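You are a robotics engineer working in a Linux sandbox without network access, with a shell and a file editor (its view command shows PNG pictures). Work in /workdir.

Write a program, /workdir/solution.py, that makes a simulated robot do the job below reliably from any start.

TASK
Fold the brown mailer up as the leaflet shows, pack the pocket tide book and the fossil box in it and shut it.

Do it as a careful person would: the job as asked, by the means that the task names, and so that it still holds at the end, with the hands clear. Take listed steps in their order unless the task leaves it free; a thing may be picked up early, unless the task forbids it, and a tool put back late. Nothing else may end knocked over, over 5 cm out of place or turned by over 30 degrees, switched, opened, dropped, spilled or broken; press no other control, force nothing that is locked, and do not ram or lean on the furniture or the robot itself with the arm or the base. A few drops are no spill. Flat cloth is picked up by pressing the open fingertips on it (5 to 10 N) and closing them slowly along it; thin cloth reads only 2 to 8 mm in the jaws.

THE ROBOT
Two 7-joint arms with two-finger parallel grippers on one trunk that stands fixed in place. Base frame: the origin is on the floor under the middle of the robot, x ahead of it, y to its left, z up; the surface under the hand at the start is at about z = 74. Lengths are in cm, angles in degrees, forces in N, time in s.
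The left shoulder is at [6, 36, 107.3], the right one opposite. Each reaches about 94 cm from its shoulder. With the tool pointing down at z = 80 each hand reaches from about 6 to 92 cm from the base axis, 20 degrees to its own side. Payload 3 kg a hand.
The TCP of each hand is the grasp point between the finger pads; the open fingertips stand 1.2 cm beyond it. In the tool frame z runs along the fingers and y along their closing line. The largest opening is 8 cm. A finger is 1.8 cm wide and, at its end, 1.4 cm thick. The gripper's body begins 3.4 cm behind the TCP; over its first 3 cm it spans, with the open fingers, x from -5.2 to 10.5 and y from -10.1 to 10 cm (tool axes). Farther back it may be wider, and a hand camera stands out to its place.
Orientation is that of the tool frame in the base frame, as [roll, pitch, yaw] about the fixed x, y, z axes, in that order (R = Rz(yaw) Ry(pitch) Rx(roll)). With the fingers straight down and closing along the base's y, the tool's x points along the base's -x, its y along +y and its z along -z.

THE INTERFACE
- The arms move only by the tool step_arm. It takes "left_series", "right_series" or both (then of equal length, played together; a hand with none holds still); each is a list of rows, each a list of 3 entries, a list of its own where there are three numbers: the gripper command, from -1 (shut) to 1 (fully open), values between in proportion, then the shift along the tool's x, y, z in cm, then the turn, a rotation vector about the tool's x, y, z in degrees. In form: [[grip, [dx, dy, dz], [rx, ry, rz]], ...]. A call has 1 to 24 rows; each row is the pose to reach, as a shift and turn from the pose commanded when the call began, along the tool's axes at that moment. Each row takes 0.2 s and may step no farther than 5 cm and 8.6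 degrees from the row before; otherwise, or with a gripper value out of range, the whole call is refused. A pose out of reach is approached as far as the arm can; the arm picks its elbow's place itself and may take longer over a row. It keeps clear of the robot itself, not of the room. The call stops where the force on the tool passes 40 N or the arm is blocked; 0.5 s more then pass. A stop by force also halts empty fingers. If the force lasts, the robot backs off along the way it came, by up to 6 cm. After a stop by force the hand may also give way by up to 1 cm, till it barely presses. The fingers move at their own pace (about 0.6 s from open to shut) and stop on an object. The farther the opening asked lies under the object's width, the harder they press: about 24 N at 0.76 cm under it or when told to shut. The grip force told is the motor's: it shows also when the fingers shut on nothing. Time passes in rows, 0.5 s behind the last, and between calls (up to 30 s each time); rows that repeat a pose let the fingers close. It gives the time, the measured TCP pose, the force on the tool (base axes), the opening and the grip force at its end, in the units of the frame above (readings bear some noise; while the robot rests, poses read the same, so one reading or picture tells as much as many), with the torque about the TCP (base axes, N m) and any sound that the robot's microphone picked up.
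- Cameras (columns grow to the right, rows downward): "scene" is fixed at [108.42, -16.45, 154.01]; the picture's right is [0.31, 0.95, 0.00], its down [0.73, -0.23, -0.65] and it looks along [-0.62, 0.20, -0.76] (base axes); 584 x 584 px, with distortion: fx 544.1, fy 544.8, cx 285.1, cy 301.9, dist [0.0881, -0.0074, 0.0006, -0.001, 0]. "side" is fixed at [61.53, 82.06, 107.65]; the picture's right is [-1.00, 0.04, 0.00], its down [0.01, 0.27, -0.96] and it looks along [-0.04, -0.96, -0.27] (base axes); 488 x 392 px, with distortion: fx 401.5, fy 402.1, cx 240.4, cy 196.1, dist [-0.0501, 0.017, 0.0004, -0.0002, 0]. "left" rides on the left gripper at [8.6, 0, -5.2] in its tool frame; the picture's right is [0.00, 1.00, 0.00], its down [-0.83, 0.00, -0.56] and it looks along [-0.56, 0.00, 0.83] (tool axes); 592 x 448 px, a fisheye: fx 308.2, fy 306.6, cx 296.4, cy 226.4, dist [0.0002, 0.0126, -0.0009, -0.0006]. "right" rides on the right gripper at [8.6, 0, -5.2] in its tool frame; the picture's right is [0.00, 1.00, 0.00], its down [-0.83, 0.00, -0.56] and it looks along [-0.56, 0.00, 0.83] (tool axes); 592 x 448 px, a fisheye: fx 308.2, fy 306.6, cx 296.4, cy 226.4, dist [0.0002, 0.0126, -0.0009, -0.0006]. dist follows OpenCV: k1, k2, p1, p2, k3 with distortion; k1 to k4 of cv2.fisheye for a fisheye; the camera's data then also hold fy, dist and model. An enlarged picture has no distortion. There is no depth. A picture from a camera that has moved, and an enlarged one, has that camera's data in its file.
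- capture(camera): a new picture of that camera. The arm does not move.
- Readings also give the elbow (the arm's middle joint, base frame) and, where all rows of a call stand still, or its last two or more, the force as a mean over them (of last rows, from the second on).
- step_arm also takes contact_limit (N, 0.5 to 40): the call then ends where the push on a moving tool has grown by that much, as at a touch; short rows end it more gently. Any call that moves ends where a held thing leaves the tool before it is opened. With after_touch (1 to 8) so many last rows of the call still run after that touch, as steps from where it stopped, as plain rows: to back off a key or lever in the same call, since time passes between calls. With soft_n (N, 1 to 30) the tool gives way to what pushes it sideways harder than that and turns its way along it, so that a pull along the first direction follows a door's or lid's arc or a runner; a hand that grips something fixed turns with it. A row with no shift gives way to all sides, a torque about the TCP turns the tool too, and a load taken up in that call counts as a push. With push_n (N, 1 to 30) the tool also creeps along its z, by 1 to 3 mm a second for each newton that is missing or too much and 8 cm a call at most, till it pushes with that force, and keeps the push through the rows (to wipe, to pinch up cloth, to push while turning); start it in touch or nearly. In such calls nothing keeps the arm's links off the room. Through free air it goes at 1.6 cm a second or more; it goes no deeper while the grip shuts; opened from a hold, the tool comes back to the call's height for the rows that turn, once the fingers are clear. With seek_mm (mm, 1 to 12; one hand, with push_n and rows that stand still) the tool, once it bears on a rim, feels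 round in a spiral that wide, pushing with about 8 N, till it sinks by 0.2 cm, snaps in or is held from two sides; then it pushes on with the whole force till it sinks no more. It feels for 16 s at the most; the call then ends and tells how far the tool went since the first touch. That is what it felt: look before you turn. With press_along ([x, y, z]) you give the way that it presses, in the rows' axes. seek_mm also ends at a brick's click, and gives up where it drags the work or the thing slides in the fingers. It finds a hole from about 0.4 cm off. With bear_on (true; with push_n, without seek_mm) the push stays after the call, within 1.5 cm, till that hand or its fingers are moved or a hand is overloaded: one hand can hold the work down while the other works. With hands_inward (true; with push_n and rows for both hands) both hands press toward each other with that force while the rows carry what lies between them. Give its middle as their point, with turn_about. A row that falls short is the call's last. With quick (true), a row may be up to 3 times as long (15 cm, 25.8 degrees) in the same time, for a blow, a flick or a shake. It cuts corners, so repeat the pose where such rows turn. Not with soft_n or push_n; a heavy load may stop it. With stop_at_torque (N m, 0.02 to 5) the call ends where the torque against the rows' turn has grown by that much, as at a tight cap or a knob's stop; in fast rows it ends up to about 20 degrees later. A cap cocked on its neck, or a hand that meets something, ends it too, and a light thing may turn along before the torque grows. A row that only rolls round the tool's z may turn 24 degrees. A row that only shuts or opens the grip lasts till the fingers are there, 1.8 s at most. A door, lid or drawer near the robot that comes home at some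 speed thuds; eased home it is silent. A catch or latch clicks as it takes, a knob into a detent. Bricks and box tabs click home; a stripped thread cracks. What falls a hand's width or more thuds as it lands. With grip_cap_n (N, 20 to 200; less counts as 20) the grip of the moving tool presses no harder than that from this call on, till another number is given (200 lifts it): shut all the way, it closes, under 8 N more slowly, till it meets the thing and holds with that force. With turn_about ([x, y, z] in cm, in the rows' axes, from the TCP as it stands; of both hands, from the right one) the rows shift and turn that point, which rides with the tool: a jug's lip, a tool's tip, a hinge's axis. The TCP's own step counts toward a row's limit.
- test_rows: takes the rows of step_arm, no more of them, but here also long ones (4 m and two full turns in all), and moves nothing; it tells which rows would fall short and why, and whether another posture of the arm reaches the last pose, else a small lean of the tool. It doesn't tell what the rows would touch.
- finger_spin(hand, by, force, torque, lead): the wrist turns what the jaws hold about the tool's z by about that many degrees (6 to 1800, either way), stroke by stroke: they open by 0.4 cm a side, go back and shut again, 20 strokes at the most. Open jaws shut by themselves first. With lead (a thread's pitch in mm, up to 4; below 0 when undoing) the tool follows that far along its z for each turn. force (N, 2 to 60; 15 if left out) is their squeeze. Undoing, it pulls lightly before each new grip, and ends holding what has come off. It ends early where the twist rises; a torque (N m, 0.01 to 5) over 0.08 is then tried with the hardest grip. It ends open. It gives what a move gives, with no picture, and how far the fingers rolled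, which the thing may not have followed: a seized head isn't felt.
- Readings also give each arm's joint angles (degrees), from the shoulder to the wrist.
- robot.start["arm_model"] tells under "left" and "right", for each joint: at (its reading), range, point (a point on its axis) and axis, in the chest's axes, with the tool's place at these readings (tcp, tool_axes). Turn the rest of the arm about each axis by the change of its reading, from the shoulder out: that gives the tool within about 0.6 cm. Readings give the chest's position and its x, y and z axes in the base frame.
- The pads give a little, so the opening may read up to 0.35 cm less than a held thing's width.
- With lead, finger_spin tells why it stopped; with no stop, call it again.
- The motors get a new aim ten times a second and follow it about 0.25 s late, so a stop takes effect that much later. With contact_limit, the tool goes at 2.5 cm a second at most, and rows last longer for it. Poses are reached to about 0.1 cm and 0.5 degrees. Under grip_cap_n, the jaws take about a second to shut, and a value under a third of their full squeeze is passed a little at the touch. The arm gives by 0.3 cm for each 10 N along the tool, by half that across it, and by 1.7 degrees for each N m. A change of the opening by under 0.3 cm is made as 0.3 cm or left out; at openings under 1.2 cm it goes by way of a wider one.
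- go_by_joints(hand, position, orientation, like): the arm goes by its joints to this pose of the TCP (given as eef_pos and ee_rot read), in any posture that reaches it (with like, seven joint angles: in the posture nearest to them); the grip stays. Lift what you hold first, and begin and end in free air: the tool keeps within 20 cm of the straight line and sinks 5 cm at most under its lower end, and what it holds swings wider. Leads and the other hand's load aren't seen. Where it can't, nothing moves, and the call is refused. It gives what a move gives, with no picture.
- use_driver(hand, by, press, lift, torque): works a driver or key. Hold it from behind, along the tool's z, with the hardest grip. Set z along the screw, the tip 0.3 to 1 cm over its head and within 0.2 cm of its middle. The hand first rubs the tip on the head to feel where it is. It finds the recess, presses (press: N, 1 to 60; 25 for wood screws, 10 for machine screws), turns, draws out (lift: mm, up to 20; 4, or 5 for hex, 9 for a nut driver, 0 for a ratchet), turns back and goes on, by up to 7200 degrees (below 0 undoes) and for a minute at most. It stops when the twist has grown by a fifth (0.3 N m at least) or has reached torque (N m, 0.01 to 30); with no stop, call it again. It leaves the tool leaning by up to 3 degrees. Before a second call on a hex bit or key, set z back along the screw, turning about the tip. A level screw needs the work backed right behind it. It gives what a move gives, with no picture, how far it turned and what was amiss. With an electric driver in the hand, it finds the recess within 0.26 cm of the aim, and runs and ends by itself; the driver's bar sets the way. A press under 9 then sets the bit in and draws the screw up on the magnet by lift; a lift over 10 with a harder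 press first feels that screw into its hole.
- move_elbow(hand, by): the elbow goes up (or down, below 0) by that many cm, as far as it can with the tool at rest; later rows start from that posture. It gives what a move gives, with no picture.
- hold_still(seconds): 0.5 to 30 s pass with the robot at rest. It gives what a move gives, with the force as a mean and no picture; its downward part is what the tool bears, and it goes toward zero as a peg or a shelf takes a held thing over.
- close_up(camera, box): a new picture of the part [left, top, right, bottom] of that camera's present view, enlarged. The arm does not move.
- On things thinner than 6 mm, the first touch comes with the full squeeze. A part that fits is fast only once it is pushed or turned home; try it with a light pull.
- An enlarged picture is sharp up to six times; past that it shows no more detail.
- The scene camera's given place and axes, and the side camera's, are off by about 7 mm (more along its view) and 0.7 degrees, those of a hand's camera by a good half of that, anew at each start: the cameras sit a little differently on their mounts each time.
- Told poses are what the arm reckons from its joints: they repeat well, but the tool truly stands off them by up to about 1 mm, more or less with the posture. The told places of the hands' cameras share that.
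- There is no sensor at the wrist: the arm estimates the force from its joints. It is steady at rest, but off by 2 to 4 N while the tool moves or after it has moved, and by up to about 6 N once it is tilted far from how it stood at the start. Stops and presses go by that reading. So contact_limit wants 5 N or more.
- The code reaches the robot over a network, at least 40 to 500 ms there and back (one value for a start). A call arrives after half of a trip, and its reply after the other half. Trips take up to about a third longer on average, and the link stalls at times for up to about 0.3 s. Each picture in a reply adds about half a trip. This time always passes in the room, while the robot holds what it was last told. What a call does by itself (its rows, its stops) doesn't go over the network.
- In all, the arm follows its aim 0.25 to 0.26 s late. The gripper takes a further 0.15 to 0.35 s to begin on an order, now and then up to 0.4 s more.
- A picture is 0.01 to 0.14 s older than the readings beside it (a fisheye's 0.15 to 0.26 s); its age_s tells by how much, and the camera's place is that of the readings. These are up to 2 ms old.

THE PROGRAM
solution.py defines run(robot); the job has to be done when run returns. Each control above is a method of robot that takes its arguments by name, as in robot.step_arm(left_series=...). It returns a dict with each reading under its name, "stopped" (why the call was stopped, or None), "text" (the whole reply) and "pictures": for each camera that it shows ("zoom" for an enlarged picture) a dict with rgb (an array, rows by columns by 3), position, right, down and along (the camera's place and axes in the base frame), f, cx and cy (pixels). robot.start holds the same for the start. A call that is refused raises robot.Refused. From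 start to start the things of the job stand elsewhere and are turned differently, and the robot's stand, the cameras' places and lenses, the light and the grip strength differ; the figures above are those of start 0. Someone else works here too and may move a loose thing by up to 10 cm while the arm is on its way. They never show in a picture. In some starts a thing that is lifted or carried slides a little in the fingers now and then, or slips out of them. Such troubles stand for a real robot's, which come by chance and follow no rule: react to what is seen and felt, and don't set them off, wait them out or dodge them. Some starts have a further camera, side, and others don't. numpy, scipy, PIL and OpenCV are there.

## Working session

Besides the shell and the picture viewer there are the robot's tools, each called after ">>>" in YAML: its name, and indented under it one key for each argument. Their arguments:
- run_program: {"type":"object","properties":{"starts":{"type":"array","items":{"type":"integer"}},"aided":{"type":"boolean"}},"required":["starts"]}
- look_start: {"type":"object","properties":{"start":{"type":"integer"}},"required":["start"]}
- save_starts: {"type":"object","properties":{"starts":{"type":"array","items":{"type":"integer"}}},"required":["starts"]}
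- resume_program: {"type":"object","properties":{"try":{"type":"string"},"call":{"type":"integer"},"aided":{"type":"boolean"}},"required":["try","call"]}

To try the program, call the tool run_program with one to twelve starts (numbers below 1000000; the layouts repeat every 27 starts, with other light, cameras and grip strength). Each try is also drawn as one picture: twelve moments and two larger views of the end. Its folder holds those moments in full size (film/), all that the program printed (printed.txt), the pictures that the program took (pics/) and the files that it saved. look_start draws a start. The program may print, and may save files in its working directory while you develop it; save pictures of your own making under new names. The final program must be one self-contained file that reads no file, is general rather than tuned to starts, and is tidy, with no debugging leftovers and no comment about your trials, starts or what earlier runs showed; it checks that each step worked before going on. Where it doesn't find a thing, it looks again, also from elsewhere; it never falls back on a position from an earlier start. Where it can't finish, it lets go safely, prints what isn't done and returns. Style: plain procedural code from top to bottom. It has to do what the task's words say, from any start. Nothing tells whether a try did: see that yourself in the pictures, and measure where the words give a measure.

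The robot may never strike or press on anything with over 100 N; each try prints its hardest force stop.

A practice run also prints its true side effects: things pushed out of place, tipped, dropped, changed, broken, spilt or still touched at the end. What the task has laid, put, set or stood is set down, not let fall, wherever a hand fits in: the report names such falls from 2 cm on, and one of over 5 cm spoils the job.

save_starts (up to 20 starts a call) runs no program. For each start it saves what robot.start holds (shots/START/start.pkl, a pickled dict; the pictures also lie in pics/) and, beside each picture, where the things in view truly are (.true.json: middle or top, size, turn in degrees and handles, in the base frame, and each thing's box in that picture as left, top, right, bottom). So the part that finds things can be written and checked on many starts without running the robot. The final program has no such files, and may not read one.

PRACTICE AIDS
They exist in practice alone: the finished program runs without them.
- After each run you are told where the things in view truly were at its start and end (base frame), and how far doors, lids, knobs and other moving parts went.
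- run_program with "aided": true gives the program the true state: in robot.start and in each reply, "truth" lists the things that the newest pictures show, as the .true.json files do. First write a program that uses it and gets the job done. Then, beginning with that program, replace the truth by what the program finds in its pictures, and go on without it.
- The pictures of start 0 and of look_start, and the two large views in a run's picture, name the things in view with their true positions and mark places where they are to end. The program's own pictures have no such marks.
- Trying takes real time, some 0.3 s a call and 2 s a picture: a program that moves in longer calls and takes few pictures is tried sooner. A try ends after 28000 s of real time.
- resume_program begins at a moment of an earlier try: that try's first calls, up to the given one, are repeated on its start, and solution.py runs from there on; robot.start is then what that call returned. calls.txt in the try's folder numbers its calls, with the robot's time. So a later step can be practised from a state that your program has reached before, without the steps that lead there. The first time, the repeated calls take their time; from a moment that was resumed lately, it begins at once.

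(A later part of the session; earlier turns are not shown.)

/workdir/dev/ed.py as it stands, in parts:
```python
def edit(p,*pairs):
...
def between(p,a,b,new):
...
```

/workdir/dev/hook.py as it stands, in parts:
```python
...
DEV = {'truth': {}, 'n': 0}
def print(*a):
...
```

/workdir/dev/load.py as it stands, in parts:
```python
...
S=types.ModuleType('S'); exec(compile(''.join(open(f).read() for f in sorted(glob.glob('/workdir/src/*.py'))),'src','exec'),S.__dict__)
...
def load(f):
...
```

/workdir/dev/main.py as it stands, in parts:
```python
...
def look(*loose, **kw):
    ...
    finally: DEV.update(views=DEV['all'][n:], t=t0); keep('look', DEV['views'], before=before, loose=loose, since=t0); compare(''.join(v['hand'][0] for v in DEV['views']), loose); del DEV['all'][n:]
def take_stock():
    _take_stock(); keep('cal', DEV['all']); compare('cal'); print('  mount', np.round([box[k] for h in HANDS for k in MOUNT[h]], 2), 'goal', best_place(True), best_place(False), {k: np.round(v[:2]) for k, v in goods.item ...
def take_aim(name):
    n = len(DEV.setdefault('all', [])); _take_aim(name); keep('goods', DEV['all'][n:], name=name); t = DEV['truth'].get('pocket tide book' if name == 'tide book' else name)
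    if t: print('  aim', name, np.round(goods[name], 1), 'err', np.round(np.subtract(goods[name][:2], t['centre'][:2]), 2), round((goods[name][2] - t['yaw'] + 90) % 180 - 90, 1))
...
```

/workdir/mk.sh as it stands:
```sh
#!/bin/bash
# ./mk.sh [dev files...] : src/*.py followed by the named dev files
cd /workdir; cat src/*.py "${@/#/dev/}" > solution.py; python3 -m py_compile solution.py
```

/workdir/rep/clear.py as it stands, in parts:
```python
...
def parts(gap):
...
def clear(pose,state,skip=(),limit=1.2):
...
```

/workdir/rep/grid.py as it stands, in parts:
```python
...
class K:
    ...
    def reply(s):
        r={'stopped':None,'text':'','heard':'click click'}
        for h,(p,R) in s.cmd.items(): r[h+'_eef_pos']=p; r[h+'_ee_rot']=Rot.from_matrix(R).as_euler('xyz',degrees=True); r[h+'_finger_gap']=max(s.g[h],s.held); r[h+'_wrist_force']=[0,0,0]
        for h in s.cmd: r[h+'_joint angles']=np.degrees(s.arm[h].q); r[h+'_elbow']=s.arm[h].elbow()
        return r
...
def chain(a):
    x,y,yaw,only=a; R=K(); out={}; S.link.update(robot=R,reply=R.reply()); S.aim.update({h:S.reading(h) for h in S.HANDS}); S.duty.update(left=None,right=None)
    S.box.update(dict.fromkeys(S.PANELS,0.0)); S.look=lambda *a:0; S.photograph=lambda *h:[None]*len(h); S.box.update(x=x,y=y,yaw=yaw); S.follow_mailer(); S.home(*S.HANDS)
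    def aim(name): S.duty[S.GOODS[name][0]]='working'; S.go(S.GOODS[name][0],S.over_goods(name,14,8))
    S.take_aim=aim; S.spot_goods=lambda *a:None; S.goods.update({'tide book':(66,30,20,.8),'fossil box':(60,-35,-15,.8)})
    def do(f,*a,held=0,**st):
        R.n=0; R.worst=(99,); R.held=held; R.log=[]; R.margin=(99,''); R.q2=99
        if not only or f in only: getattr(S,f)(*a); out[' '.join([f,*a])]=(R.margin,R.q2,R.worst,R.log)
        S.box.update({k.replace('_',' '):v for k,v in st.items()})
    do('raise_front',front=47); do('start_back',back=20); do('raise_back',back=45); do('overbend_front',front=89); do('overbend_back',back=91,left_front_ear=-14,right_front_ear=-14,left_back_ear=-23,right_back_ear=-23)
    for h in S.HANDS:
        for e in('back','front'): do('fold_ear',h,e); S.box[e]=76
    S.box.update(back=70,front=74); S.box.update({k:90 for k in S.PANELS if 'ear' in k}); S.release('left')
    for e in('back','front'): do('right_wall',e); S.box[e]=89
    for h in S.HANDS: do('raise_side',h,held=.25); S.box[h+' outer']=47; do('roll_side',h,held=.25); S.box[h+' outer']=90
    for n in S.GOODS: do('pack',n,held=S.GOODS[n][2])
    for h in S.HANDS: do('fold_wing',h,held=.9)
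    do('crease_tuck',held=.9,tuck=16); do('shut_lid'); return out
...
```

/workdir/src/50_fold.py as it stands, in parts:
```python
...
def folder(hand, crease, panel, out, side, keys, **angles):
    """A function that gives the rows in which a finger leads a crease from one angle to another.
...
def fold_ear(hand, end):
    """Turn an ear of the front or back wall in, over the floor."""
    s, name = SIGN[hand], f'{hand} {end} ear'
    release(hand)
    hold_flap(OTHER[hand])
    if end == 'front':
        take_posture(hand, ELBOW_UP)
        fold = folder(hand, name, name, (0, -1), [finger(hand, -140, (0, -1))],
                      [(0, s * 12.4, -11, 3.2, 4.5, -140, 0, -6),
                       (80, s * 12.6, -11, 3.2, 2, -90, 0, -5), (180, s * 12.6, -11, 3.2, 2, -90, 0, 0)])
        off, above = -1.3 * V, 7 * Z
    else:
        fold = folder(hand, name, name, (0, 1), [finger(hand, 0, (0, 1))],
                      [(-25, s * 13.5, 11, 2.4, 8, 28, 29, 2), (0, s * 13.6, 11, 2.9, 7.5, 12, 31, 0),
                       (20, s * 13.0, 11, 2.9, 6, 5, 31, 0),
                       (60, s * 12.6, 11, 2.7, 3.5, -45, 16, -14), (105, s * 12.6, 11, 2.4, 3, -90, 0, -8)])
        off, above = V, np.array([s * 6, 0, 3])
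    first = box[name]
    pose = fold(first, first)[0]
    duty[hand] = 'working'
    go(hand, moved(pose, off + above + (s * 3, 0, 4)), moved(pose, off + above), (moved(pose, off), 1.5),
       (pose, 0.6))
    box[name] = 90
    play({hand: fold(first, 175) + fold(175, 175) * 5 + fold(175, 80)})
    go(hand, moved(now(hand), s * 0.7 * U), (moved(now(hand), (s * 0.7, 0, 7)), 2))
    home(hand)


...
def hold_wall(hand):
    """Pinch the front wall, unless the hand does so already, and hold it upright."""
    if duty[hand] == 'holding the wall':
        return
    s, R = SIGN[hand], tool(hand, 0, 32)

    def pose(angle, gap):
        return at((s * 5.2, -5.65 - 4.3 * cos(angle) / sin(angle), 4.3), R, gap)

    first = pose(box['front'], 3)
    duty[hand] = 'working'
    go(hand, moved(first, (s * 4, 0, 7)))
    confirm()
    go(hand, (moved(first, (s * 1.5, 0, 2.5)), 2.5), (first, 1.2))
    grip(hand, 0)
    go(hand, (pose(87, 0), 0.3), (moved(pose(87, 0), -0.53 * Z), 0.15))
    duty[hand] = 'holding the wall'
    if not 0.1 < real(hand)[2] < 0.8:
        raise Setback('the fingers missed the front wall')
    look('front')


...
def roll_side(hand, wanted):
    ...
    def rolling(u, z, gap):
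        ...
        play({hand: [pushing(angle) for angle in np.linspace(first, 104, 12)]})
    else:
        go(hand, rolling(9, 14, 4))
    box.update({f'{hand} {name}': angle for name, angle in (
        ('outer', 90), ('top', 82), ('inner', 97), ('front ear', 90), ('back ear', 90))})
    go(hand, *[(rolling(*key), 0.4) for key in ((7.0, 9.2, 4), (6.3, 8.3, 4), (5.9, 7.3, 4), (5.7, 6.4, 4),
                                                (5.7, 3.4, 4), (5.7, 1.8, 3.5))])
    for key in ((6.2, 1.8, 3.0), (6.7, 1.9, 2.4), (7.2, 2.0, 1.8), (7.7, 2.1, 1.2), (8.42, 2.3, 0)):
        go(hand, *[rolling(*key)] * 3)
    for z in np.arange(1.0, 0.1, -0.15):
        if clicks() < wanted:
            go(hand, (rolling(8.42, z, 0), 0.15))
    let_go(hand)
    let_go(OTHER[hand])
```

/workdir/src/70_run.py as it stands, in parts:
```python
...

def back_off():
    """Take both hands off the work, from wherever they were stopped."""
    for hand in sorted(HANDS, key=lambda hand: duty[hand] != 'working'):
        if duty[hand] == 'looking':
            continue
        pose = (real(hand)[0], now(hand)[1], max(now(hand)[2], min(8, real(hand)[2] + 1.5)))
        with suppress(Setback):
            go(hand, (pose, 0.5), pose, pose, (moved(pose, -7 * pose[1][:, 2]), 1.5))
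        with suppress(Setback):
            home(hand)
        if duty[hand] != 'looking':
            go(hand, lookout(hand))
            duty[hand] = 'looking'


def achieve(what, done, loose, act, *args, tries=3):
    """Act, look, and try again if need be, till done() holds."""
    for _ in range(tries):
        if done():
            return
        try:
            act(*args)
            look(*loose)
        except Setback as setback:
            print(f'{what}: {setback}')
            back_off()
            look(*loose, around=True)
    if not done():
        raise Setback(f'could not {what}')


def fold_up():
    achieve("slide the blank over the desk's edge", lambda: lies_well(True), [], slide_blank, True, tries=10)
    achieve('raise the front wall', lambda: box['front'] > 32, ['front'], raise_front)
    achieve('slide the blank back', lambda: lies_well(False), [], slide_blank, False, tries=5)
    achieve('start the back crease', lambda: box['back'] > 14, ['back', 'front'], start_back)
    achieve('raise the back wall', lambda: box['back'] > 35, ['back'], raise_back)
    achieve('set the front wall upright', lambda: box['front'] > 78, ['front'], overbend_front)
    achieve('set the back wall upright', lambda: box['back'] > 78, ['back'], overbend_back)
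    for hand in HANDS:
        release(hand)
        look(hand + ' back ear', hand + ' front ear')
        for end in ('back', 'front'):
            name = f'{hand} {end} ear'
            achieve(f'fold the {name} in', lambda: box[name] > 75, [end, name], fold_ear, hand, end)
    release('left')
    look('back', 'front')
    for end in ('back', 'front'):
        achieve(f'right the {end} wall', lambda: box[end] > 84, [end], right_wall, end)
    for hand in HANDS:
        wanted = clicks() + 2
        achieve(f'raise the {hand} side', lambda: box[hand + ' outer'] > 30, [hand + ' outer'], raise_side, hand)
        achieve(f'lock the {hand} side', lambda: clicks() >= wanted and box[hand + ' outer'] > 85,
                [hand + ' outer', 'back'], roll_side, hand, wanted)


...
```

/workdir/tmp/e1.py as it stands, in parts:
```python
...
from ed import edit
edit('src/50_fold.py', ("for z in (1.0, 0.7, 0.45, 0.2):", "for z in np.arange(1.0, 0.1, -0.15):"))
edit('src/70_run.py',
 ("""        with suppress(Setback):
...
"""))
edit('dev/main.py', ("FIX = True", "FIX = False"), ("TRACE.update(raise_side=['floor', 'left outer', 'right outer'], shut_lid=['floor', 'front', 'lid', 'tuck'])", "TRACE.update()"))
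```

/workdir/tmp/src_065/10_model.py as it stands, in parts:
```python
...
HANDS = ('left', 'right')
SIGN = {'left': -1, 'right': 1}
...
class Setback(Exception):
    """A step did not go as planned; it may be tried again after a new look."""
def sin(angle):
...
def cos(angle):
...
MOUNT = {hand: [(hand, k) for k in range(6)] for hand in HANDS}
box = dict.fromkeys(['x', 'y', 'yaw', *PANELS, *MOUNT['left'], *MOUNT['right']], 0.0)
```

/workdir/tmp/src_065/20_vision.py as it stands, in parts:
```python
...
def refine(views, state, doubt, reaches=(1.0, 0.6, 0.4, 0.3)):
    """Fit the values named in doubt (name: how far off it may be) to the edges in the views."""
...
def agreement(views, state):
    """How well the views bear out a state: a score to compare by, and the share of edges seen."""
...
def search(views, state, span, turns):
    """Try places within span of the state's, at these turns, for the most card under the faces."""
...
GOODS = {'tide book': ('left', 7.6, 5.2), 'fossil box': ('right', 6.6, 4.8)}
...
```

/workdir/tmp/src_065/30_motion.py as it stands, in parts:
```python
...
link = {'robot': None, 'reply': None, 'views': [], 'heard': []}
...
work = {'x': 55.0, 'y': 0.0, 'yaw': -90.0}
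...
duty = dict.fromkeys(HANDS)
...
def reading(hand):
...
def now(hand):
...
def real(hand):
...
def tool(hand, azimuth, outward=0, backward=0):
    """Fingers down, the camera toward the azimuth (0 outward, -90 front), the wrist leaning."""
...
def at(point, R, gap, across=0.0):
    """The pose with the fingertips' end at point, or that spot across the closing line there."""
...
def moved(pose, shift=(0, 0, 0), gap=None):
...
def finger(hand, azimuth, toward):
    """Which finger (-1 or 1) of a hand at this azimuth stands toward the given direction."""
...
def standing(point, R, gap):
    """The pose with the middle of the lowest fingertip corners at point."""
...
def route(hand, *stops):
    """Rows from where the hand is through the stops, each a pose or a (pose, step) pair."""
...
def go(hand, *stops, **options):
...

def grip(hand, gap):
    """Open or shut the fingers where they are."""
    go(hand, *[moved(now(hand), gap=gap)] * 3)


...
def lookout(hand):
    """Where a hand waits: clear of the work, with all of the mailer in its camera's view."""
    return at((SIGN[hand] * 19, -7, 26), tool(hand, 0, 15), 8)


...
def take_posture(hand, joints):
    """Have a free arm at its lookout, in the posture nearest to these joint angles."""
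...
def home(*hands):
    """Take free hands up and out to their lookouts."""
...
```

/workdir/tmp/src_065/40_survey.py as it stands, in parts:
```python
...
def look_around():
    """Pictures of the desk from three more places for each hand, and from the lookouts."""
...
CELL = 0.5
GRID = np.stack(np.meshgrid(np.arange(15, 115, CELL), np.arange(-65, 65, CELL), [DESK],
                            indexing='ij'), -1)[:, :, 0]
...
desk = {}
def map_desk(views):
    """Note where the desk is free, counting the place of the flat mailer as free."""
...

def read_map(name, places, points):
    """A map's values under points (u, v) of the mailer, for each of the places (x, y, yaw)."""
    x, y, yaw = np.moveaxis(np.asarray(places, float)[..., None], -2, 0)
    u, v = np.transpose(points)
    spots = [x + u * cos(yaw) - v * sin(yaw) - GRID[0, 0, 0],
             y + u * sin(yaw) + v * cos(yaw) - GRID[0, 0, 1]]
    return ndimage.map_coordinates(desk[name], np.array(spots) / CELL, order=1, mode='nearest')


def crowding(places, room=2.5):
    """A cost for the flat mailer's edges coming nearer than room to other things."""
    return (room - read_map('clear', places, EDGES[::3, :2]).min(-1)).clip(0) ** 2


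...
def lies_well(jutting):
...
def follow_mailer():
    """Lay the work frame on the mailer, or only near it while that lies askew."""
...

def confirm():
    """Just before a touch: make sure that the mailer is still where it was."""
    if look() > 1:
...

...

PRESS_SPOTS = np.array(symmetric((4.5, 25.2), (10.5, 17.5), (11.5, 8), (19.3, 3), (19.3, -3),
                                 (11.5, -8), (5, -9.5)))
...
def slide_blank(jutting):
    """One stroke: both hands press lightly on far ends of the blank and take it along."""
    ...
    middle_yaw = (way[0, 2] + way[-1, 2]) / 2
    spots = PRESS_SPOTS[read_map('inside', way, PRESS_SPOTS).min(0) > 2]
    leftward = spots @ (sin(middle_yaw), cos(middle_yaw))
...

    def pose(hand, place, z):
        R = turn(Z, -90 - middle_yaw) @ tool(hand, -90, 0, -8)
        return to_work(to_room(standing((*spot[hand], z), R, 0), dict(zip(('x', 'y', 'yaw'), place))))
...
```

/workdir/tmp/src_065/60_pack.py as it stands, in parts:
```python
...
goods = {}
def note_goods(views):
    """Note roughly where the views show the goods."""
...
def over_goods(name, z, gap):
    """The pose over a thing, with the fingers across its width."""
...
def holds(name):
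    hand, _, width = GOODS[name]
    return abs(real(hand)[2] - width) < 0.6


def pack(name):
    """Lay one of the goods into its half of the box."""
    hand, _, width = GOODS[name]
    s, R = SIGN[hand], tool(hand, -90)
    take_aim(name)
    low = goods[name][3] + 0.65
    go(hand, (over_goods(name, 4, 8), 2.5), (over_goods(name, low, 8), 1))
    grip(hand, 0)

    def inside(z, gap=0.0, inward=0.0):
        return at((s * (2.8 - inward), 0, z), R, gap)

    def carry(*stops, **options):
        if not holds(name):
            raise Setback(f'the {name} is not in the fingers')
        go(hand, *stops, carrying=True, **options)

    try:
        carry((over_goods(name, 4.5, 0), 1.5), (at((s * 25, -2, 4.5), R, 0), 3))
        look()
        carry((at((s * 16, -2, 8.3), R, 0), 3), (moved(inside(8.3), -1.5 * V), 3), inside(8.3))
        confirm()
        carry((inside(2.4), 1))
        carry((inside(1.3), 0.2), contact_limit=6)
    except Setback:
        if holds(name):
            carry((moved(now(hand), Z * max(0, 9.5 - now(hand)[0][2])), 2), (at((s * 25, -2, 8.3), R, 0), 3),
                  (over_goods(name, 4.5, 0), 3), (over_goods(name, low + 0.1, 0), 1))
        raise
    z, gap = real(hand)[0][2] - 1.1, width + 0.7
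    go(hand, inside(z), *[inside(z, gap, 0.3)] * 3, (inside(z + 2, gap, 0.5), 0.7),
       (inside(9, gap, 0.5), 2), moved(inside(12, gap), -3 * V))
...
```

```bash
cd /workdir && cat > tmp/e2.py <<'E'
import sys; sys.path.insert(0,'dev')
from ed import edit, between
edit('src/30_motion.py',
 ('''def grip(hand, gap):
    """Open or shut the fingers where they are."""
    go(hand, *[moved(now(hand), gap=gap)] * 3)
''','''def grip(hand, gap, force=20):
    """Open or shut the fingers where they are, pressing no harder than force from now on."""
    go(hand, *[moved(now(hand), gap=gap)] * 3, grip_cap_n=force)
'''),
 ("    return at((SIGN[hand] * 19, -7, 26), tool(hand, 0, 15), 8)", "    return at((SIGN[hand] * 19, max(-7, 42 - work['x']), 26), tool(hand, 0, 15), 8)"))
edit('src/50_fold.py',
 ("""    grip(hand, 0)
    go(hand, (pose(87, 0), 0.3)""", """    grip(hand, 0, 30)
    go(hand, (pose(87, 0), 0.3)"""),
 ("        go(hand, *[rolling(*key)] * 3)\n    for z in np.arange(1.0, 0.1, -0.15):", "        go(hand, *[rolling(*key)] * 3, grip_cap_n=20)\n    for z in (1.3, 1.0, 0.8, 0.6, 0.45, 0.3):"))
edit('src/60_pack.py',
 ("    return abs(real(hand)[2] - width) < 0.6\n", "    return abs(real(hand)[2] - width) < 0.6 and link['reply'][hand + '_grasp_force'] > 2\n"))
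between('src/60_pack.py', "def pack(name):", "    z, gap = real(hand)[0][2] - 1.1", '''def pack(name):
    """Lay one of the goods into its half of the box, with a grip that a light carton bears."""
    hand, _, width = GOODS[name]
    s, R, snug = SIGN[hand], tool(hand, -90), width - 0.55
    take_aim(name)
    low = goods[name][3] + 0.65
    go(hand, (over_goods(name, 4, 8), 2.5), (over_goods(name, low, 8), 1))
    grip(hand, snug)

    def inside(z, gap=snug, inward=0.0):
        return at((s * (2.8 - inward), 0, z), R, gap)

    def carry(*stops, **options):
        if not holds(name):
            raise Setback(f'the {name} is not in the fingers')
        go(hand, *stops, carrying=True, **options)

    try:
        carry((over_goods(name, 4.5, snug), 1.5), (at((s * 25, -2, 4.5), R, snug), 3))
        look()
        carry((at((s * 16, -2, 8.3), R, snug), 3), (moved(inside(8.3), -1.5 * V), 3), inside(8.3))
        confirm()
        carry((inside(2.4), 1))
        carry((inside(1.3), 0.2), contact_limit=6)
    except Setback:
        if holds(name):
            carry((moved(now(hand), Z * max(0, 9.5 - now(hand)[0][2])), 2),
                  (at((s * 25, -2, 8.3), R, snug), 3), (over_goods(name, 4.5, snug), 3),
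                  (over_goods(name, low + 0.1, snug), 1))
        raise
''')
between('src/70_run.py', "def back_off():", "def achieve(", '''def insist(move, *args):
    """Repeat a move through free air while it falls short: the arm gets farther each time."""
    for _ in range(6):
        with suppress(Setback):
            return move(*args)
        if link['reply']['stopped']:
            return


def back_off():
    """Take both hands off the work, from wherever they were stopped."""
    for hand in sorted(HANDS, key=lambda hand: duty[hand] != 'working'):
        if duty[hand] != 'looking':
            pose = (real(hand)[0], now(hand)[1], max(now(hand)[2], min(8, real(hand)[2] + 1.5)))
            insist(go, hand, (pose, 0.5), pose, pose)
            insist(go, hand, (moved(pose, -7 * pose[1][:, 2]), 1.5))
            insist(home, hand)
        if duty[hand] != 'looking':
            go(hand, lookout(hand))
            duty[hand] = 'looking'


''')
edit('rep/grid.py', ("S.look=lambda *a:0;", "S.look=lambda *a,**k:0;"), ("' '.join([f,*a])", "' '.join(map(str,[f,*a]))"), ("do('roll_side',h,held=.25)", "do('roll_side',h,2,held=.25)"), ("r[h+'_wrist_force']=[0,0,0]", "r[h+'_wrist_force']=[0,0,0]; r[h+'_grasp_force']=9"))
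E
python3 tmp/e2.py; ./mk.sh hook.py main.py; cat dev/ed.py; sed -n '/def pack/,/^# ---/p' src/60_pack.py | tail -12; cat rep/clear.py; time python3 rep/grid.py
```

```text
def edit(p,*pairs):
    s=open(p).read()
    for a,b in pairs:
        assert s.count(a)==1,(p,a,s.count(a)); s=s.replace(a,b)
    open(p,'w').write(s)
def between(p,a,b,new):
    s=open(p).read(); i=s.index(a); j=s.index(b,i) if b else len(s); open(p,'w').write(s[:i]+new+s[j:])
        if holds(name):
            carry((moved(now(hand), Z * max(0, 9.5 - now(hand)[0][2])), 2),
                  (at((s * 25, -2, 8.3), R, snug), 3), (over_goods(name, 4.5, snug), 3),
                  (over_goods(name, low + 0.1, snug), 1))
        raise
    z, gap = real(hand)[0][2] - 1.1, width + 0.7
    go(hand, inside(z), *[inside(z, gap, 0.3)] * 3, (inside(z + 2, gap, 0.5), 0.7),
       (inside(9, gap, 0.5), 2), moved(inside(12, gap), -3 * V))
    home(hand)


# ------------------------------------------------------------------ shutting
import sys; sys.path[:0]=['/workdir/rep','/workdir/dev']
from load import *
def boxpts(c,h,n=(3,5,5)): return np.stack(np.meshgrid(*[np.linspace(a-b,a+b,k) for a,b,k in zip(c,h,n)]),-1).reshape(-1,3)
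def parts(gap):
    body=np.array([(a*np.interp(-z,(3.4,6),(1.5,3.1)),y,z) for a in(-1,-.5,0,.5,1) for y in np.linspace(-10.1,10.1,41) for z in(-3.4,-4.3,-5.2,-6,-7,-8,-9,-10.3)])
    return {'palm':body,'block':boxpts((-4.1,0,-6.55),(1.1,1.8,1.95),(4,7,7)),'cam':boxpts((8.7,0,-5.3),(1.8,1.8,1.8),(5,5,5)),'f-':S.finger_points(gap,(-1,)).reshape(-1,3),'f+':S.finger_points(gap,(1,)).reshape(-1,3)}
def clear(pose,state,skip=(),limit=1.2):
    F=S.panel_frames(state); out={}
    for pn,P in parts(pose[2]).items():
        W=P@pose[1].T+pose[0]
        if W[:,2].min()<limit: out[pn+'~desk']=W[:,2].min()
        for name,(a,b,o) in zip(S.PANELS,S.SIDES):
            if (pn[0]=='f' and name in skip): continue
            R,t=F[name]; L=(W-t)@R; side=(L@o.T-np.sum(a*o,1)).max(1); dz=np.abs(L[:,2]-S.HALF)-S.HALF
            d=np.hypot(side.clip(0),dz.clip(0)); m=d.min()
            ins=side<0
            if ins.any() and L[ins,2].min()<S.HALF<L[ins,2].max() and m<0.5: m=-min(S.HALF-L[ins,2].min(),L[ins,2].max()-S.HALF,-side[ins].min())
            if m<limit: out[f'{pn}~{name}']=m
    return ' '.join(f'{k}:{v:.1f}' for k,v in out.items())
if __name__=='__main__':
    hand='left'; s=-1; name='left back ear'
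    for keys in ([(0, s * 13.7, 11, 2.9, 7.5, 12, 31, 0), (20, s * 13.0, 11, 2.9, 6, 5, 31, 0),(60, s * 12.6, 11, 2.7, 3.5, -45, 16, -14), (105, s * 12.6, 11, 2.4, 3, -90, 0, -8)],)+tuple(eval(a) for a in sys.argv[1:]):
      for back in(90,94):
        S.box.update(back=back,front=88); S.box[name]=-25; print('back',back)
        fold=S.folder(hand,name,name,(0,1),[S.finger(hand,0,(0,1))],keys)
        for a in(-32,-20,-10,0,20,40):
            p=fold(a,a)[0]; st={**S.box,name:a}; print(' ',a,p[0].round(1),clear(p,st,[name]),'| off',clear(S.moved(p,S.V),st,[name]) if a<-15 else '')
raise_front            lim  19lJ4  18lJ4  20lJ4  22rJ4  23rJ4  25lJ4  25rJ2  28rJ2 | q2 16 | arms 5.7 block~palm
start_back             lim   0lJ5   3lJ6  16lJ4   9lJ6  21lJ4   9lJ6  23rJ2  19lJ6 | q2 -24 | arms 7.9 fore~fore P0:c10 reach left 10.0
raise_back             lim  19rJ4  19rJ4  21lJ4  21rJ4  21rJ4  20lJ2  24lJ2  20lJ2 | q2 -41 | arms 5.0 palm~fore
overbend_front         lim  15lJ4  16lJ4  18lJ4  20lJ4  22lJ4  24lJ4  25lJ4  27lJ4 | q2 8 | arms 6.3 block~block
overbend_back          lim  20lJ4  24lJ4  19lJ4  24lJ4  23lJ4  23lJ2  24lJ2  22lJ2 | q2 35 | arms 2.5 palm~block
fold_ear left back     lim  17lJ4  22lJ4  17lJ4  23lJ4  21lJ4  29lJ6  25lJ4  28lJ6 | q2 -32 | arms 6.1 palm~block
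fold_ear left front    lim   0lJ7   0lJ7   0lJ7   1lJ7   0lJ7  19lJ4   0lJ7  10lJ7 | q2 -24 | arms 6.7 palm~block
fold_ear right back    lim  22rJ4  20rJ4  21lJ4  22rJ4  22rJ2  27lJ2  18rJ2  22rJ2 | q2 11 | arms 6.6 block~palm
fold_ear right front   lim   0rJ7   0rJ7   0rJ7   0rJ7   0rJ7   0rJ7  19rJ7   7rJ7 | q2 -25 | arms 7.1 block~palm
right_wall back        lim  12lJ4  10lJ1  14lJ4   7lJ7   7lJ7  20lJ6  10lJ7  23lJ4 | q2 -35 | arms 13.1 l6~block
right_wall front       lim  14lJ4  14lJ4  16lJ4  18lJ4  19lJ4  21lJ4  23lJ4  24lJ4 | q2 -25 | arms 17.5 J~block
raise_side left        lim  19rJ4   3rJ6  17lJ4  21rJ4  22rJ4  26rJ6  26rJ2  29lJ4 | q2 -27 | arms 3.9 palm~block
roll_side left 2       lim  15rJ4  12rJ6  17lJ4  18rJ4  21rJ4  24rJ4  27lJ4  28rJ4 | q2 -27 | arms 3.1 palm~palm
raise_side right       lim  18lJ4  16rJ4   0lJ6  21rJ4  22rJ4  22lJ2  14lJ6  29lJ2 | q2 -26 | arms 3.9 block~palm
roll_side right 2      lim  14lJ4  17rJ4  14lJ6  21rJ4  21lJ4  27rJ4  24lJ4  28lJ4 | q2 -28 | arms 3.2 palm~palm
pack tide book         lim  21lJ4  23lJ4  21lJ4  25lJ4  25lJ4  30lJ4  28lJ4  31lJ4 | q2 8 | arms 12.0 J~block
pack fossil box        lim  21rJ4  21rJ4  24rJ4  23rJ4  23rJ4  28rJ4  31rJ4  30rJ4 | q2 15 | arms 12.0 block~J
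fold_wing left         lim  14rJ4   2rJ7  14rJ4   9rJ7  12rJ3  11rJ7  22rJ4  21rJ7 | q2 -25 | arms 6.9 palm~palm
fold_wing right        lim  14lJ4   2rJ7   8rJ4   9rJ7  10rJ4  11rJ7  12lJ7  19rJ4 | q2 -30 | arms 6.9 palm~palm
crease_tuck            lim  14lJ4  14lJ4  17lJ3  12lJ4  14lJ3  20lJ4  12lJ7  19lJ4 | q2 -30 | arms 2.7 J~J
shut_lid               lim  21rJ4  20rJ4  23rJ4  21rJ4  23rJ4  27rJ4  30rJ4  30rJ4 | q2 22 | arms 9.1 block~J
real	0m15.524s
user	0m29.934s
sys	0m0.131s
```

```bash
cd /workdir && cat > tmp/e3.py <<'E'
import sys; sys.path.insert(0,'dev')
from ed import edit, between
edit('src/50_fold.py',
 ("""[finger(hand, -140, (0, -1))],
                      [(0, s * 12.4, -11, 3.2, 4.5, -140, 0, -6),
""","""[finger(hand, -128, (0, -1))],
                      [(0, s * 12.4, -11, 3.2, 8, -128, 0, -6),
"""), ("off, above = -1.3 * V, 7 * Z", "off, above = -V, 7 * Z"))
E
python3 tmp/e3.py; ./mk.sh hook.py main.py; cat > tmp/c1.py <<'E'
import sys; sys.path[:0]=['/workdir/rep','/workdir/dev']
from clear import *
hand='left'; s=-1; name='left front ear'
for front,ear in ((88,-13),(83,-13),(92,-20)):
    S.box.update({'back':73,'front':front,'left back ear':90,name:ear}); print(front,ear)
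    fold=S.folder(hand,name,name,(0,-1),[S.finger(hand,-128,(0,-1))],[(0,s*12.4,-11,3.2,8,-128,0,-6),(80,s*12.6,-11,3.2,2,-90,0,-5),(180,s*12.6,-11,3.2,2,-90,0,0)])
    p=fold(ear,ear)[0]
    for z in (6,4,2,0): print('  off',z,clear(S.moved(p,-S.V+z*S.Z),S.box,[],1.5))
    if front==88:
      for a in(0,20,40,60,80,110,140,175): p=fold(a,a)[0]; print(' ',a,p[0].round(1),clear(p,{**S.box,name:a},[name]))
E
python3 tmp/c1.py; python3 rep/grid.py fold_ear
```

```text
88 -13
  off 6 
  off 4 
  off 2 f-~front:1.3 f+~left front ear:0.9
  off 0 palm~front:1.4 f-~front:1.0 f+~left front ear:1.0
  0 [-8.6 -4.2  3.8] 
  20 [-9.  -3.8  3.7] palm~front:1.1
  40 [-9.  -3.3  3.7] palm~front:1.1
  60 [-8.8 -2.7  3.7] 
  80 [-8.3 -2.1  3.7] 
  110 [-6.2 -0.9  3.7] f+~left back ear:1.0
  140 [-4.3 -1.9  3.6] 
  175 [-2.5 -4.2  3.6] palm~front:1.1 f-~front:0.4 f+~front:0.4
83 -13
  off 6 
  off 4 
  off 2 f-~front:1.4 f+~left front ear:0.9
  off 0 palm~front:1.1 palm~left front ear:1.5 f-~front:1.1 f+~left front ear:1.0
92 -20
  off 6 
  off 4 f-~front:1.5
  off 2 f-~front:0.7 f+~left front ear:1.0
  off 0 f-~front:0.5 f+~left front ear:0.9
fold_ear left back     lim  22rJ4  19lJ2  19lJ7  20lJ2  24rJ4  17lJ2  27lJ2  21lJ2 | q2 34 | arms 6.1 palm~block
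fold_ear left front    lim   0lJ7  14lJ4   0lJ7  16lJ7   3lJ7  21lJ4   7lJ7  24lJ4 | q2 -26 | arms 6.7 palm~block
fold_ear right back    lim  22rJ4  20rJ4  21lJ4  22rJ4  22rJ2  27lJ2  18rJ2  22rJ2 | q2 11 | arms 6.6 block~palm
fold_ear right front   lim   0rJ7   0rJ7   9rJ7   0rJ7   7rJ7   4rJ7  21rJ4  22rJ7 | q2 -25 | arms 7.1 block~palm
```

```bash
cd /workdir && cat > rep/slides.py <<'E'
import sys; sys.path[:0]=['/workdir/rep','/workdir/dev']
from grid import *
def one(a):
    edge,start,up=a; R=K(); S.link.update(robot=R,reply=R.reply()); S.aim.update({h:S.reading(h) for h in S.HANDS}); S.duty.update(left=None,right=None)
    S.desk['inside']=S.GRID[...,0]-edge+S.BORDER; S.desk['clear']=np.full(S.GRID.shape[:2],20.)
    S.box.update(dict.fromkeys(S.PANELS,0.0)); S.photograph=lambda *h:[None]*len(h); S.search=lambda v,b,*a:b
    S.box.update(zip(('x','y','yaw'),start)); S.follow_mailer(); S.home(*S.HANDS); o=''
    for j in (True,False):
        for i in range(8):
            if S.lies_well(j): break
            R.n=0; R.worst=(99,); R.log=[]; R.margin=(99,'')
            if up:
                for h in S.HANDS: S.take_posture(h,S.ELBOW_UP)
            S.slide_blank(j); S.follow_mailer(); o+=' %2.0f%s/%2.0f%s'%(R.margin[0],R.margin[1][:3],R.worst[0],'!'+R.log[0] if R.log else '')
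        o+=' |'
    return f'{edge} {start} up={up}'+o
if __name__=='__main__':
    from multiprocessing import Pool
    A=[(e,(e+dx,y,yaw),up) for e in (34,36,39,44) for dx,y,yaw in((10,3,-84),(12,-8,-121),(22,-12,-26),(28,2,84)) for up in(0,1)]
    with Pool(2) as p: print('\n'.join(p.map(one,A)))
E
time python3 rep/slides.py
```

```text
34 (44, 3, -84) up=0  3rJ4/18 |  0rJ3/18!c3 reach right 3.3 |
34 (44, 3, -84) up=1  4rJ4/18 |  5rJ4/18 |
34 (46, -8, -121) up=0  0lJ7/18 |  0lJ3/18!c3 reach left 3.2 |
34 (46, -8, -121) up=1  0lJ1/18 |  6lJ4/18 |
34 (56, -12, -26) up=0 12lJ4/16  0lJ3/18!c3 reach left 2.2 |  0lJ3/17 |
34 (56, -12, -26) up=1 10lJ4/16  0lJ3/14 |  5rJ4/18 |
34 (62, 2, 84) up=0  1rJ7/18  0lJ3/12  0lJ3/15!c4 reach left 4.5  0lJ3/16  0rJ7/16 |  0lJ3/17 |
34 (62, 2, 84) up=1  0rJ1/18 10lJ7/12  0lJ3/15!c4 reach left 4.5 15lJ4/16  0rJ1/16 |  5rJ4/18 |
36 (46, 3, -84) up=0  6rJ4/18 |  0rJ3/18!c3 reach right 3.3 |
36 (46, 3, -84) up=1  7rJ4/18 |  7rJ4/18 |
36 (48, -8, -121) up=0  0lJ7/18 | 12lJ4/18 |
36 (48, -8, -121) up=1  4rJ7/18 |  9lJ4/18 |
36 (58, -12, -26) up=0 10lJ4/16  0lJ3/18!c4 reach left 2.7 |  0lJ3/18 |
36 (58, -12, -26) up=1  8lJ4/16  0lJ3/18!c4 reach left 2.7 |  8rJ4/18 |
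36 (64, 2, 84) up=0 24rJ7/18  4rJ7/12  0lJ3/15!c4 reach left 6.3 20lJ4/16  0rJ7/16 |  0lJ3/18 |
36 (64, 2, 84) up=1 24rJ4/18 16rJ4/12  0lJ7/15 17lJ4/16  0rJ1/16 |  8rJ4/18 |
39 (49, 3, -84) up=0 11rJ4/18 | 15rJ4/18 |
39 (49, 3, -84) up=1 11rJ4/18 | 11rJ4/18 |
39 (51, -8, -121) up=0  8lJ7/18 | 17lJ4/18 |
39 (51, -8, -121) up=1 11rJ4/18 | 13lJ4/18 |
39 (61, -12, -26) up=0 12lJ4/16  0lJ3/18 | 17lJ4/18 |
39 (61, -12, -26) up=1  9lJ4/16  0rJ1/18 | 12rJ4/18 |
39 (67, 2, 84) up=0 28rJ7/18 10rJ7/12  0lJ3/15!c3 reach left 2.6 21lJ4/16  4rJ7/16 | 16rJ4/18 |
39 (67, 2, 84) up=1 29rJ4/18 19lJ4/12  6lJ7/15 18lJ4/16 12rJ4/16 | 12rJ4/18 |
44 (54, 3, -84) up=0 19rJ4/18 | 19rJ4/18 |
44 (54, 3, -84) up=1 16rJ4/18 | 16rJ4/18 |
44 (56, -8, -121) up=0 18lJ4/18 | 20rJ4/18 |
44 (56, -8, -121) up=1 18rJ4/18 | 17rJ4/18 |
44 (66, -12, -26) up=0  0lJ4/13!c4 reach left 1.1 17rJ7/18 20lJ4/18 | 20rJ4/18 |
44 (66, -12, -26) up=1  0lJ4/ 7!c4 reach left 0.9  0rJ1/17 16rJ4/18 | 15rJ4/18 |
44 (72, 2, 84) up=0 21rJ7/18 18rJ7/12 11lJ7/15 23lJ4/16 14rJ7/16 | 15lJ3/18 |
44 (72, 2, 84) up=1 23rJ4/18 22rJ4/12 16lJ4/15 21lJ4/16 18lJ4/16 | 17lJ4/18 |
real	0m48.731s
user	1m15.896s
sys	0m5.615s
```

```bash
cd /workdir && cat > rep/envelope.py <<'E'
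"""lowest height of any hand part over each place (u,v) outside the blank, per step"""
import sys; sys.path[:0]=['/workdir/rep','/workdir/dev']
import grid; from grid import *
from clear import parts
low={}; p0=S.play
def play(paths,*a,**k):
    f=sys._getframe(1)
    while f.f_code.co_name in('go','grip','hold_down'): f=f.f_back
    for h,rows in paths.items():
        for p,R,g in rows:
            for n,P in parts(g).items():
                W=P@R.T+p; W=W[(W[:,2]<3.2)&((np.abs(W[:,0])>21)|((W[:,1]>-6)&(np.abs(W[:,0])>14)&(np.abs(W[:,1])>6)))]
                if len(W) and f.f_code.co_name not in('pack','carry'): low.setdefault((f.f_code.co_name,n),[]).append(W)
    return p0(paths,*a,**k)
S.play=play; chain((50,0,-90,[]))
for k,v in low.items():
    W=np.concatenate(v); W[:,0]=np.abs(W[:,0]); L=W[W[:,2]<2.6]
    print(k,'zmin %.1f'%W[:,2].min(),'under 2.6: u',(L[:,0].min().round(1),L[:,0].max().round(1)) if len(L) else '', 'v',(L[:,1].min().round(1),L[:,1].max().round(1)) if len(L) else '')
E
python3 rep/envelope.py | sed 's/np.float64//g'; python3 - <<'E'
import json,glob,numpy as np
for s in range(14):
    T={}
    for f in sorted(glob.glob(f'/workdir/shots/{s}/pics/*.true.json')):
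        j=json.load(open(f))
        for t in j if isinstance(j,list) else j['things']:
            if 'mailer' not in t['name'] and t['name']!='loan board': T[t['name']]=t
    print(s,{k[:12]:np.round(v['centre']).astype(int).tolist() for k,v in T.items()})
E
```

```text
('raise_front', 'cam') zmin -0.1 under 2.6: u ((14.2), (17.8)) v ((6.2), (8.0))
('start_back', 'cam') zmin -0.5 under 2.6: u ((14.3), (17.9)) v ((11.0), (14.6))
('raise_back', 'palm') zmin 3.0 under 2.6: u  v 
('hold_flap', 'cam') zmin -0.4 under 2.6: u ((23.9), (28.3)) v ((-1.8), (1.8))
('hold_flap', 'f-') zmin 0.8 under 2.6: u ((15.5), (18.1)) v ((6.0), (6.6))
('fold_ear', 'cam') zmin 0.8 under 2.6: u ((21.7), (27.3)) v ((-2.7), (13.0))
('fold_ear', 'f+') zmin 2.8 under 2.6: u  v 
('release', 'cam') zmin 1.6 under 2.6: u ((25.5), (27.5)) v ((-1.8), (1.8))
('release', 'f-') zmin 2.8 under 2.6: u  v 
('hold_flap', 'f+') zmin 0.8 under 2.6: u ((15.5), (18.1)) v ((6.0), (6.6))
('fold_ear', 'f-') zmin 2.4 under 2.6: u ((14.0), (14.2)) v ((6.8), (7.8))
('release', 'f+') zmin 2.8 under 2.6: u  v 
('raise_side', 'palm') zmin 3.1 under 2.6: u  v 
('raise_side', 'f+') zmin 2.2 under 2.6: u ((21.0), (24.9)) v ((-1.3), (0.5))
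('raise_side', 'f-') zmin 2.2 under 2.6: u ((21.0), (24.9)) v ((-1.3), (0.5))
('fold_wing', 'cam') zmin 1.4 under 2.6: u ((14.1), (22.5)) v ((3.1), (14.2))
0 {'pocket tide ': [65, 28, 76], 'fossil box': [55, -29, 76]}
1 {'pocket tide ': [67, 26, 76], 'fossil box': [62, -38, 76]}
2 {'pocket tide ': [60, 34, 76], 'fossil box': [59, -32, 76]}
3 {'pocket tide ': [73, 41, 76], 'fossil box': [70, -26, 76]}
4 {'pocket tide ': [58, 37, 76], 'fossil box': [55, -30, 76]}
5 {'pocket tide ': [70, 37, 76], 'fossil box': [74, -22, 76]}
6 {'pocket tide ': [68, 23, 76], 'fossil box': [60, -39, 76]}
7 {'pocket tide ': [70, 43, 76], 'fossil box': [62, -23, 76]}
8 {'pocket tide ': [63, 46, 76], 'fossil box': [64, -10, 76]}
9 {'pocket tide ': [58, 42, 76], 'fossil box': [70, -19, 76]}
10 {'pocket tide ': [69, 36, 76], 'fossil box': [69, -28, 76]}
11 {'pocket tide ': [70, 34, 76], 'fossil box': [69, -19, 76]}
12 {'pocket tide ': [57, 36, 76], 'fossil box': [62, -22, 76]}
13 {'pocket tide ': [62, 39, 76], 'fossil box': [52, -31, 76]}
```

```bash
cd /workdir && cat > tmp/r1.py <<'E'
"""reach map for the sliding pose: from the lookout, both postures"""
import sys; sys.path[:0]=['/workdir/rep','/workdir/dev']
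from grid import *
def one(a):
    x,y,az,post,lean=a; R=K(); S.link.update(robot=R,reply=R.reply()); S.aim.update({h:S.reading(h) for h in S.HANDS}); S.work.update(x=50,y=0,yaw=-90)
    S.home('left'); S.take_posture('left',post); R.margin=(99,''); R.log=[]
    P=S.standing((-y,x-50,0.1),S.tool('left',az,*lean),0)
    S.go('left',S.moved(P,9*S.Z),(P,1.3))
    return '  !! ' if R.log else '%2.0f%s '%(R.margin[0],R.margin[1][1:3])
if __name__=='__main__':
    from multiprocessing import Pool
    for post,azs,lean in((S.ELBOW_OUT,(-110,-70),(0,-8)),(S.ELBOW_UP,(-110,-70),(0,-8)),(S.ELBOW_OUT,(-20,20),(8,0))):
      for az in azs:
        xs=(34,37,40,44,50,60,72,80); ys=(30,20,10,0)
        with Pool(2) as p: r=p.map(one,[(x,y,az,post,lean) for y in ys for x in xs])
        print(post[0],az,' | '.join(f'y{y}: '+''.join(r[i*8:i*8+8]) for i,y in enumerate(ys)))
E
python3 tmp/r1.py
```

```text
-90 -110 y30:  0J4  0J3  8J7 15J4 21J4 24J4 25J4 26J4  | y20:  3J3  0J3  2J7 12J7 22J4 24J4 26J4 27J4  | y10:  0J3  0J3  2J7  9J7 19J7 25J4 26J4 23J2  | y0: 12J3  0J7  3J7  9J7 18J7 25J4 26J4   !! 
-90 -70 y30:  3J4  7J4 11J4 17J4 22J4 25J4 27J4 28J4  | y20:  2J4 10J4 15J4 19J4 23J4 25J4 27J4 27J2  | y10:  0J3 17J4 19J4 22J4 24J4 26J4 28J4 23J2  | y0: 19J4 21J4 22J4 23J4 24J4 26J4 28J4   !! 
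18 -110 y30:   !!  0J7  1J7 11J4 17J4 21J4 23J4 23J4  | y20:  0J3  0J7  3J7 15J4 19J4 21J4 23J4 24J4  | y10:  0J7  0J7 10J7 18J4 21J4 22J4 23J4 24J4  | y0:  0J7  6J7 16J7 20J4 21J4 22J4 24J4   !! 
18 -70 y30:  0J3  0J4  5J4 11J4 18J4 22J4 24J4 25J4  | y20:  1J4  6J4 10J4 15J4 20J4 22J4 24J4 25J4  | y10: 10J4 13J4 16J4 19J4 21J4 23J4 25J4 26J4  | y0: 16J4 17J4 19J4 20J4 21J4 23J4 25J4   !! 
-90 -20 y30:  2J4  7J4 12J4 18J4 23J4 26J4 28J4 23J2  | y20:  7J4 12J4 16J4 21J4 24J4 27J4 29J4 22J2  | y10: 15J4 18J4 21J4 23J4 25J4 28J4 29J2 18J2  | y0: 21J4 22J4 23J4 24J4 25J4 28J4 24J2   !! 
-90 20 y30:  6J4 11J4 16J4 21J4 24J4 27J4 24J2 17J2  | y20: 11J4 16J4 20J4 23J4 25J4 28J4 24J2 16J2  | y10: 19J4 21J4 23J4 24J4 26J4 29J4 23J2 12J2  | y0: 22J4 23J4 24J4 25J4 26J4 28J4 19J2   !! 
```

```bash
cd /workdir && sed -i "s/@ tool(hand, -90, 0, -8)$/@ tool(hand, -20, 8 * cos(20), -8 * sin(20))/" src/40_survey.py && grep -n "8 \* cos(20)" src/40_survey.py && ./mk.sh hook.py main.py && sed -i 's/for up in(0,1)/for up in(0,)/' rep/slides.py && python3 rep/slides.py
```

```text
169:        R = turn(Z, -90 - middle_yaw) @ tool(hand, -20, 8 * cos(20), -8 * sin(20))
34 (44, 3, -84) up=0  7rJ4/28 | 10rJ4/28 |
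34 (46, -8, -121) up=0  6lJ4/28 | 12lJ4/28 |
34 (56, -12, -26) up=0 12lJ4/26  8rJ4/28 | 13rJ4/27 |
34 (62, 2, 84) up=0 14rJ4/27 16rJ4/23  3lJ4/24 21lJ4/26  6rJ4/24 | 11rJ4/28 |
36 (46, 3, -84) up=0 10rJ4/28 | 13rJ4/28 |
36 (48, -8, -121) up=0  9lJ4/28 | 14lJ4/28 |
36 (58, -12, -26) up=0 10lJ4/26 10lJ4/28 | 15lJ4/28 |
36 (64, 2, 84) up=0 27lJ4/27 18rJ4/23  9lJ4/25 19lJ4/20  8rJ4/18 | 12rJ4/28 |
39 (49, 3, -84) up=0 15rJ4/28 | 17rJ4/28 |
39 (51, -8, -121) up=0 13lJ4/28 | 18lJ4/28 |
39 (61, -12, -26) up=0 12lJ4/26 12lJ4/28 | 17lJ4/27 |
39 (67, 2, 84) up=0 24lJ2/27 20lJ4/23 14lJ4/25 19lJ4/26 12rJ4/18 | 16rJ4/28 |
44 (54, 3, -84) up=0 21lJ4/28 | 22rJ4/28 |
44 (56, -8, -121) up=0 20rJ4/28 | 21rJ4/28 |
44 (66, -12, -26) up=0 10lJ2/24!c4 reach left 2.1 20lJ4/28 20lJ4/28 | 20lJ4/27 |
44 (72, 2, 84) up=0 26rJ2/27 24lJ4/23 20lJ4/25 21lJ4/26 17lJ4/18 | 21lJ4/28 |
```

```bash
cd /workdir && cat > tmp/e4.py <<'E'
import sys; sys.path.insert(0,'dev')
from ed import edit, between
between('src/40_survey.py', "def read_map(", "def crowding(", '''def on_desk(places, points):
    """The x and y of points (u, v) of the mailer, for each of the places (x, y, yaw)."""
    x, y, yaw = np.moveaxis(np.asarray(places, float)[..., None], -2, 0)
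    u, v = np.transpose(points)
    return x + u * cos(yaw) - v * sin(yaw), y + u * sin(yaw) + v * cos(yaw)


def read_map(name, places, points):
    cells = [(value - first) / CELL for value, first in zip(on_desk(places, points), GRID[0, 0])]
    return ndimage.map_coordinates(desk[name], cells, order=1, mode='nearest')


''')
between('src/40_survey.py', "    spots = PRESS_SPOTS[read_map", "    def pose(hand, place, z):", '''    x, y = on_desk(way, PRESS_SPOTS)
    backed = read_map('inside', way, PRESS_SPOTS).min(0) > 2
    rightward = -PRESS_SPOTS @ (sin(middle_yaw), cos(middle_yaw))
    spot = {}
    for hand, s in SIGN.items():
        in_reach = np.hypot(x - SHOULDER[0], y + s * SHOULDER[1]).max(0) < 77
        spot[hand] = PRESS_SPOTS[np.argmax(np.where(backed & in_reach, s * rightward, -np.inf))]

''')
edit('src/40_survey.py', ("PRESS_SPOTS = np.array(", "SHOULDER = (6, 36)\nPRESS_SPOTS = np.array("))
between('src/40_survey.py', "def take_stock():", "def confirm():", '''def calibrate(views, state):
    """Fit the blank's place and how the hand cameras sit, to views from all around."""
    doubt = {'x': 3, 'y': 3, 'yaw': 5, **dict.fromkeys(MOUNT['left'] + MOUNT['right'], 0.45)}
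    if state['front']:
        doubt['front'] = 2
    return refine(views, state, doubt, (1.6, 1.2, 0.8, 0.5, 0.3, 0.3))


def take_stock():
    """Find the blank, learn by it how the hand cameras sit, and map the desk and the goods."""
    play({hand: route(hand, moved(now(hand), Z * max(0, 28 - now(hand)[0][2]))) for hand in HANDS})
    for shift in (0, 8, -16):
        work['y'] += shift
        views = look_around()
        found = calibrate(views, search(views[::3], {**box, 'x': 60, 'y': 0}, 27, range(-270, 90, 8)))
        if agreement(views, found)[1] > 0.75:
            box.update(found)
            map_desk(views)
            note_goods(views)
            follow_mailer()
            return home(*HANDS)
    raise Setback('the blank is not to be seen')


def recalibrate():
    """With the blank at its working place, learn better how the hand cameras sit."""
    views = look_around()
    found = calibrate(views, box)
    if agreement(views, found)[1] > 0.75:
        box.update(found)
    look()


''')
edit('src/70_run.py', ("    achieve('start the back crease'", "    recalibrate()\n    achieve('start the back crease'"))
edit('src/60_pack.py',
 ("""    go(hand, (over_goods(name, 4, 8), 2.5), (over_goods(name, low, 8), 1))
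""","""    go(hand, (over_goods(name, 4, 8), 2.5))
    if go(hand, (over_goods(name, low, 8), 0.4), contact_limit=8):
        raise Setback(f'a finger came down on the {name}')
"""),
 ("""        carry((inside(2.4), 1))
        carry((inside(1.3), 0.2), contact_limit=6)
""","""        carry((inside(2.4), 0.45), (inside(1.3), 0.2), contact_limit=7)
        if real(hand)[0][2] > 4.6:
            raise Setback(f'the {name} does not go in')
"""))
edit('dev/main.py', ("def take_aim(name):", """_recalibrate = recalibrate
def recalibrate():
    if DEV.get('from'): return
    _recalibrate(); print('  mount2', np.round([box[k] for h in HANDS for k in MOUNT[h]], 2))
def take_aim(name):"""))
E
python3 tmp/e4.py; ./mk.sh hook.py main.py; python3 rep/slides.py | tail -3; cat dev/load.py; ls runs/066_start2/v00*
```

```text
44 (56, -8, -121) up=0 20rJ4/28 | 21rJ4/28 |
44 (66, -12, -26) up=0 23lJ2/23 20lJ4/28 20lJ4/28 | 20lJ4/27 |
44 (72, 2, 84) up=0 26rJ2/27 24lJ4/23 20lJ4/25 21lJ4/26 17lJ4/18 | 21lJ4/28 |
import sys,pickle,glob,types,time,numpy as np,cv2
np.set_printoptions(precision=2,suppress=True,linewidth=200)
S=types.ModuleType('S'); exec(compile(''.join(open(f).read() for f in sorted(glob.glob('/workdir/src/*.py'))),'src','exec'),S.__dict__)
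def short(n):
    n = n.replace('brown mailer ', '').replace(' wall', '').replace('lid wing', 'wing').replace(' flap', '')
    return 'floor' if n == 'brown mailer' else n
def load(f):
    d=pickle.load(open(f,'rb'))
    d['views']=[S.prepare(h,{**p,'rgb':cv2.imdecode(p['rgb'],1)}) for h,p in d['pics']]
    st={}
    for n,t in d['truth'].items():
        if 'since' in d and t['clock']<d['since']: continue
        if 'now' in t: st[short(n)]=t['now']
        if n=='brown mailer':
            c=np.array(t['centre'])-S.turn(S.Z,t['yaw'])@S.V*5.65*(1-S.cos(t['tilt'])); st.update(x=c[0],y=c[1],yaw=t['yaw'],floor=t['tilt'])
    d['T']=st; return d
def project(view,state,pts):
    eye,axes=S.camera(view,state); P=view['picture']; x,y,z=axes@(pts.reshape(-1,3)-eye).T
    r=np.hypot(x,y)+1e-9; a=np.arctan2(r,z); s=a*np.polyval([*P['dist'][::-1],1],a**2)/r
    return np.stack([P['cx']+P['f']*s*x,P['cy']+P['fy']*s*y],1)
def draw(view,states,k=2,cols=((255,0,255),(0,255,255),(255,255,0))):
    im=cv2.resize(np.ascontiguousarray(view['picture']['rgb'][...,::-1]),None,fx=k,fy=k,interpolation=cv2.INTER_CUBIC)
    for st,c in zip(states,cols):
        for p in project(view,st,S.visible_edges(view,st)[1]): cv2.circle(im,tuple(int(round(v)) for v in (p+.5)*k-.5),1 if k<2 else 2,c,-1)
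    return im
runs/066_start2/v000_cal.pkl
runs/066_start2/v001_look.pkl
runs/066_start2/v002_look.pkl
runs/066_start2/v003_look.pkl
runs/066_start2/v004_look.pkl
runs/066_start2/v005_look.pkl
runs/066_start2/v006_look.pkl
runs/066_start2/v007_look.pkl
runs/066_start2/v008_look.pkl
runs/066_start2/v009_look.pkl
```

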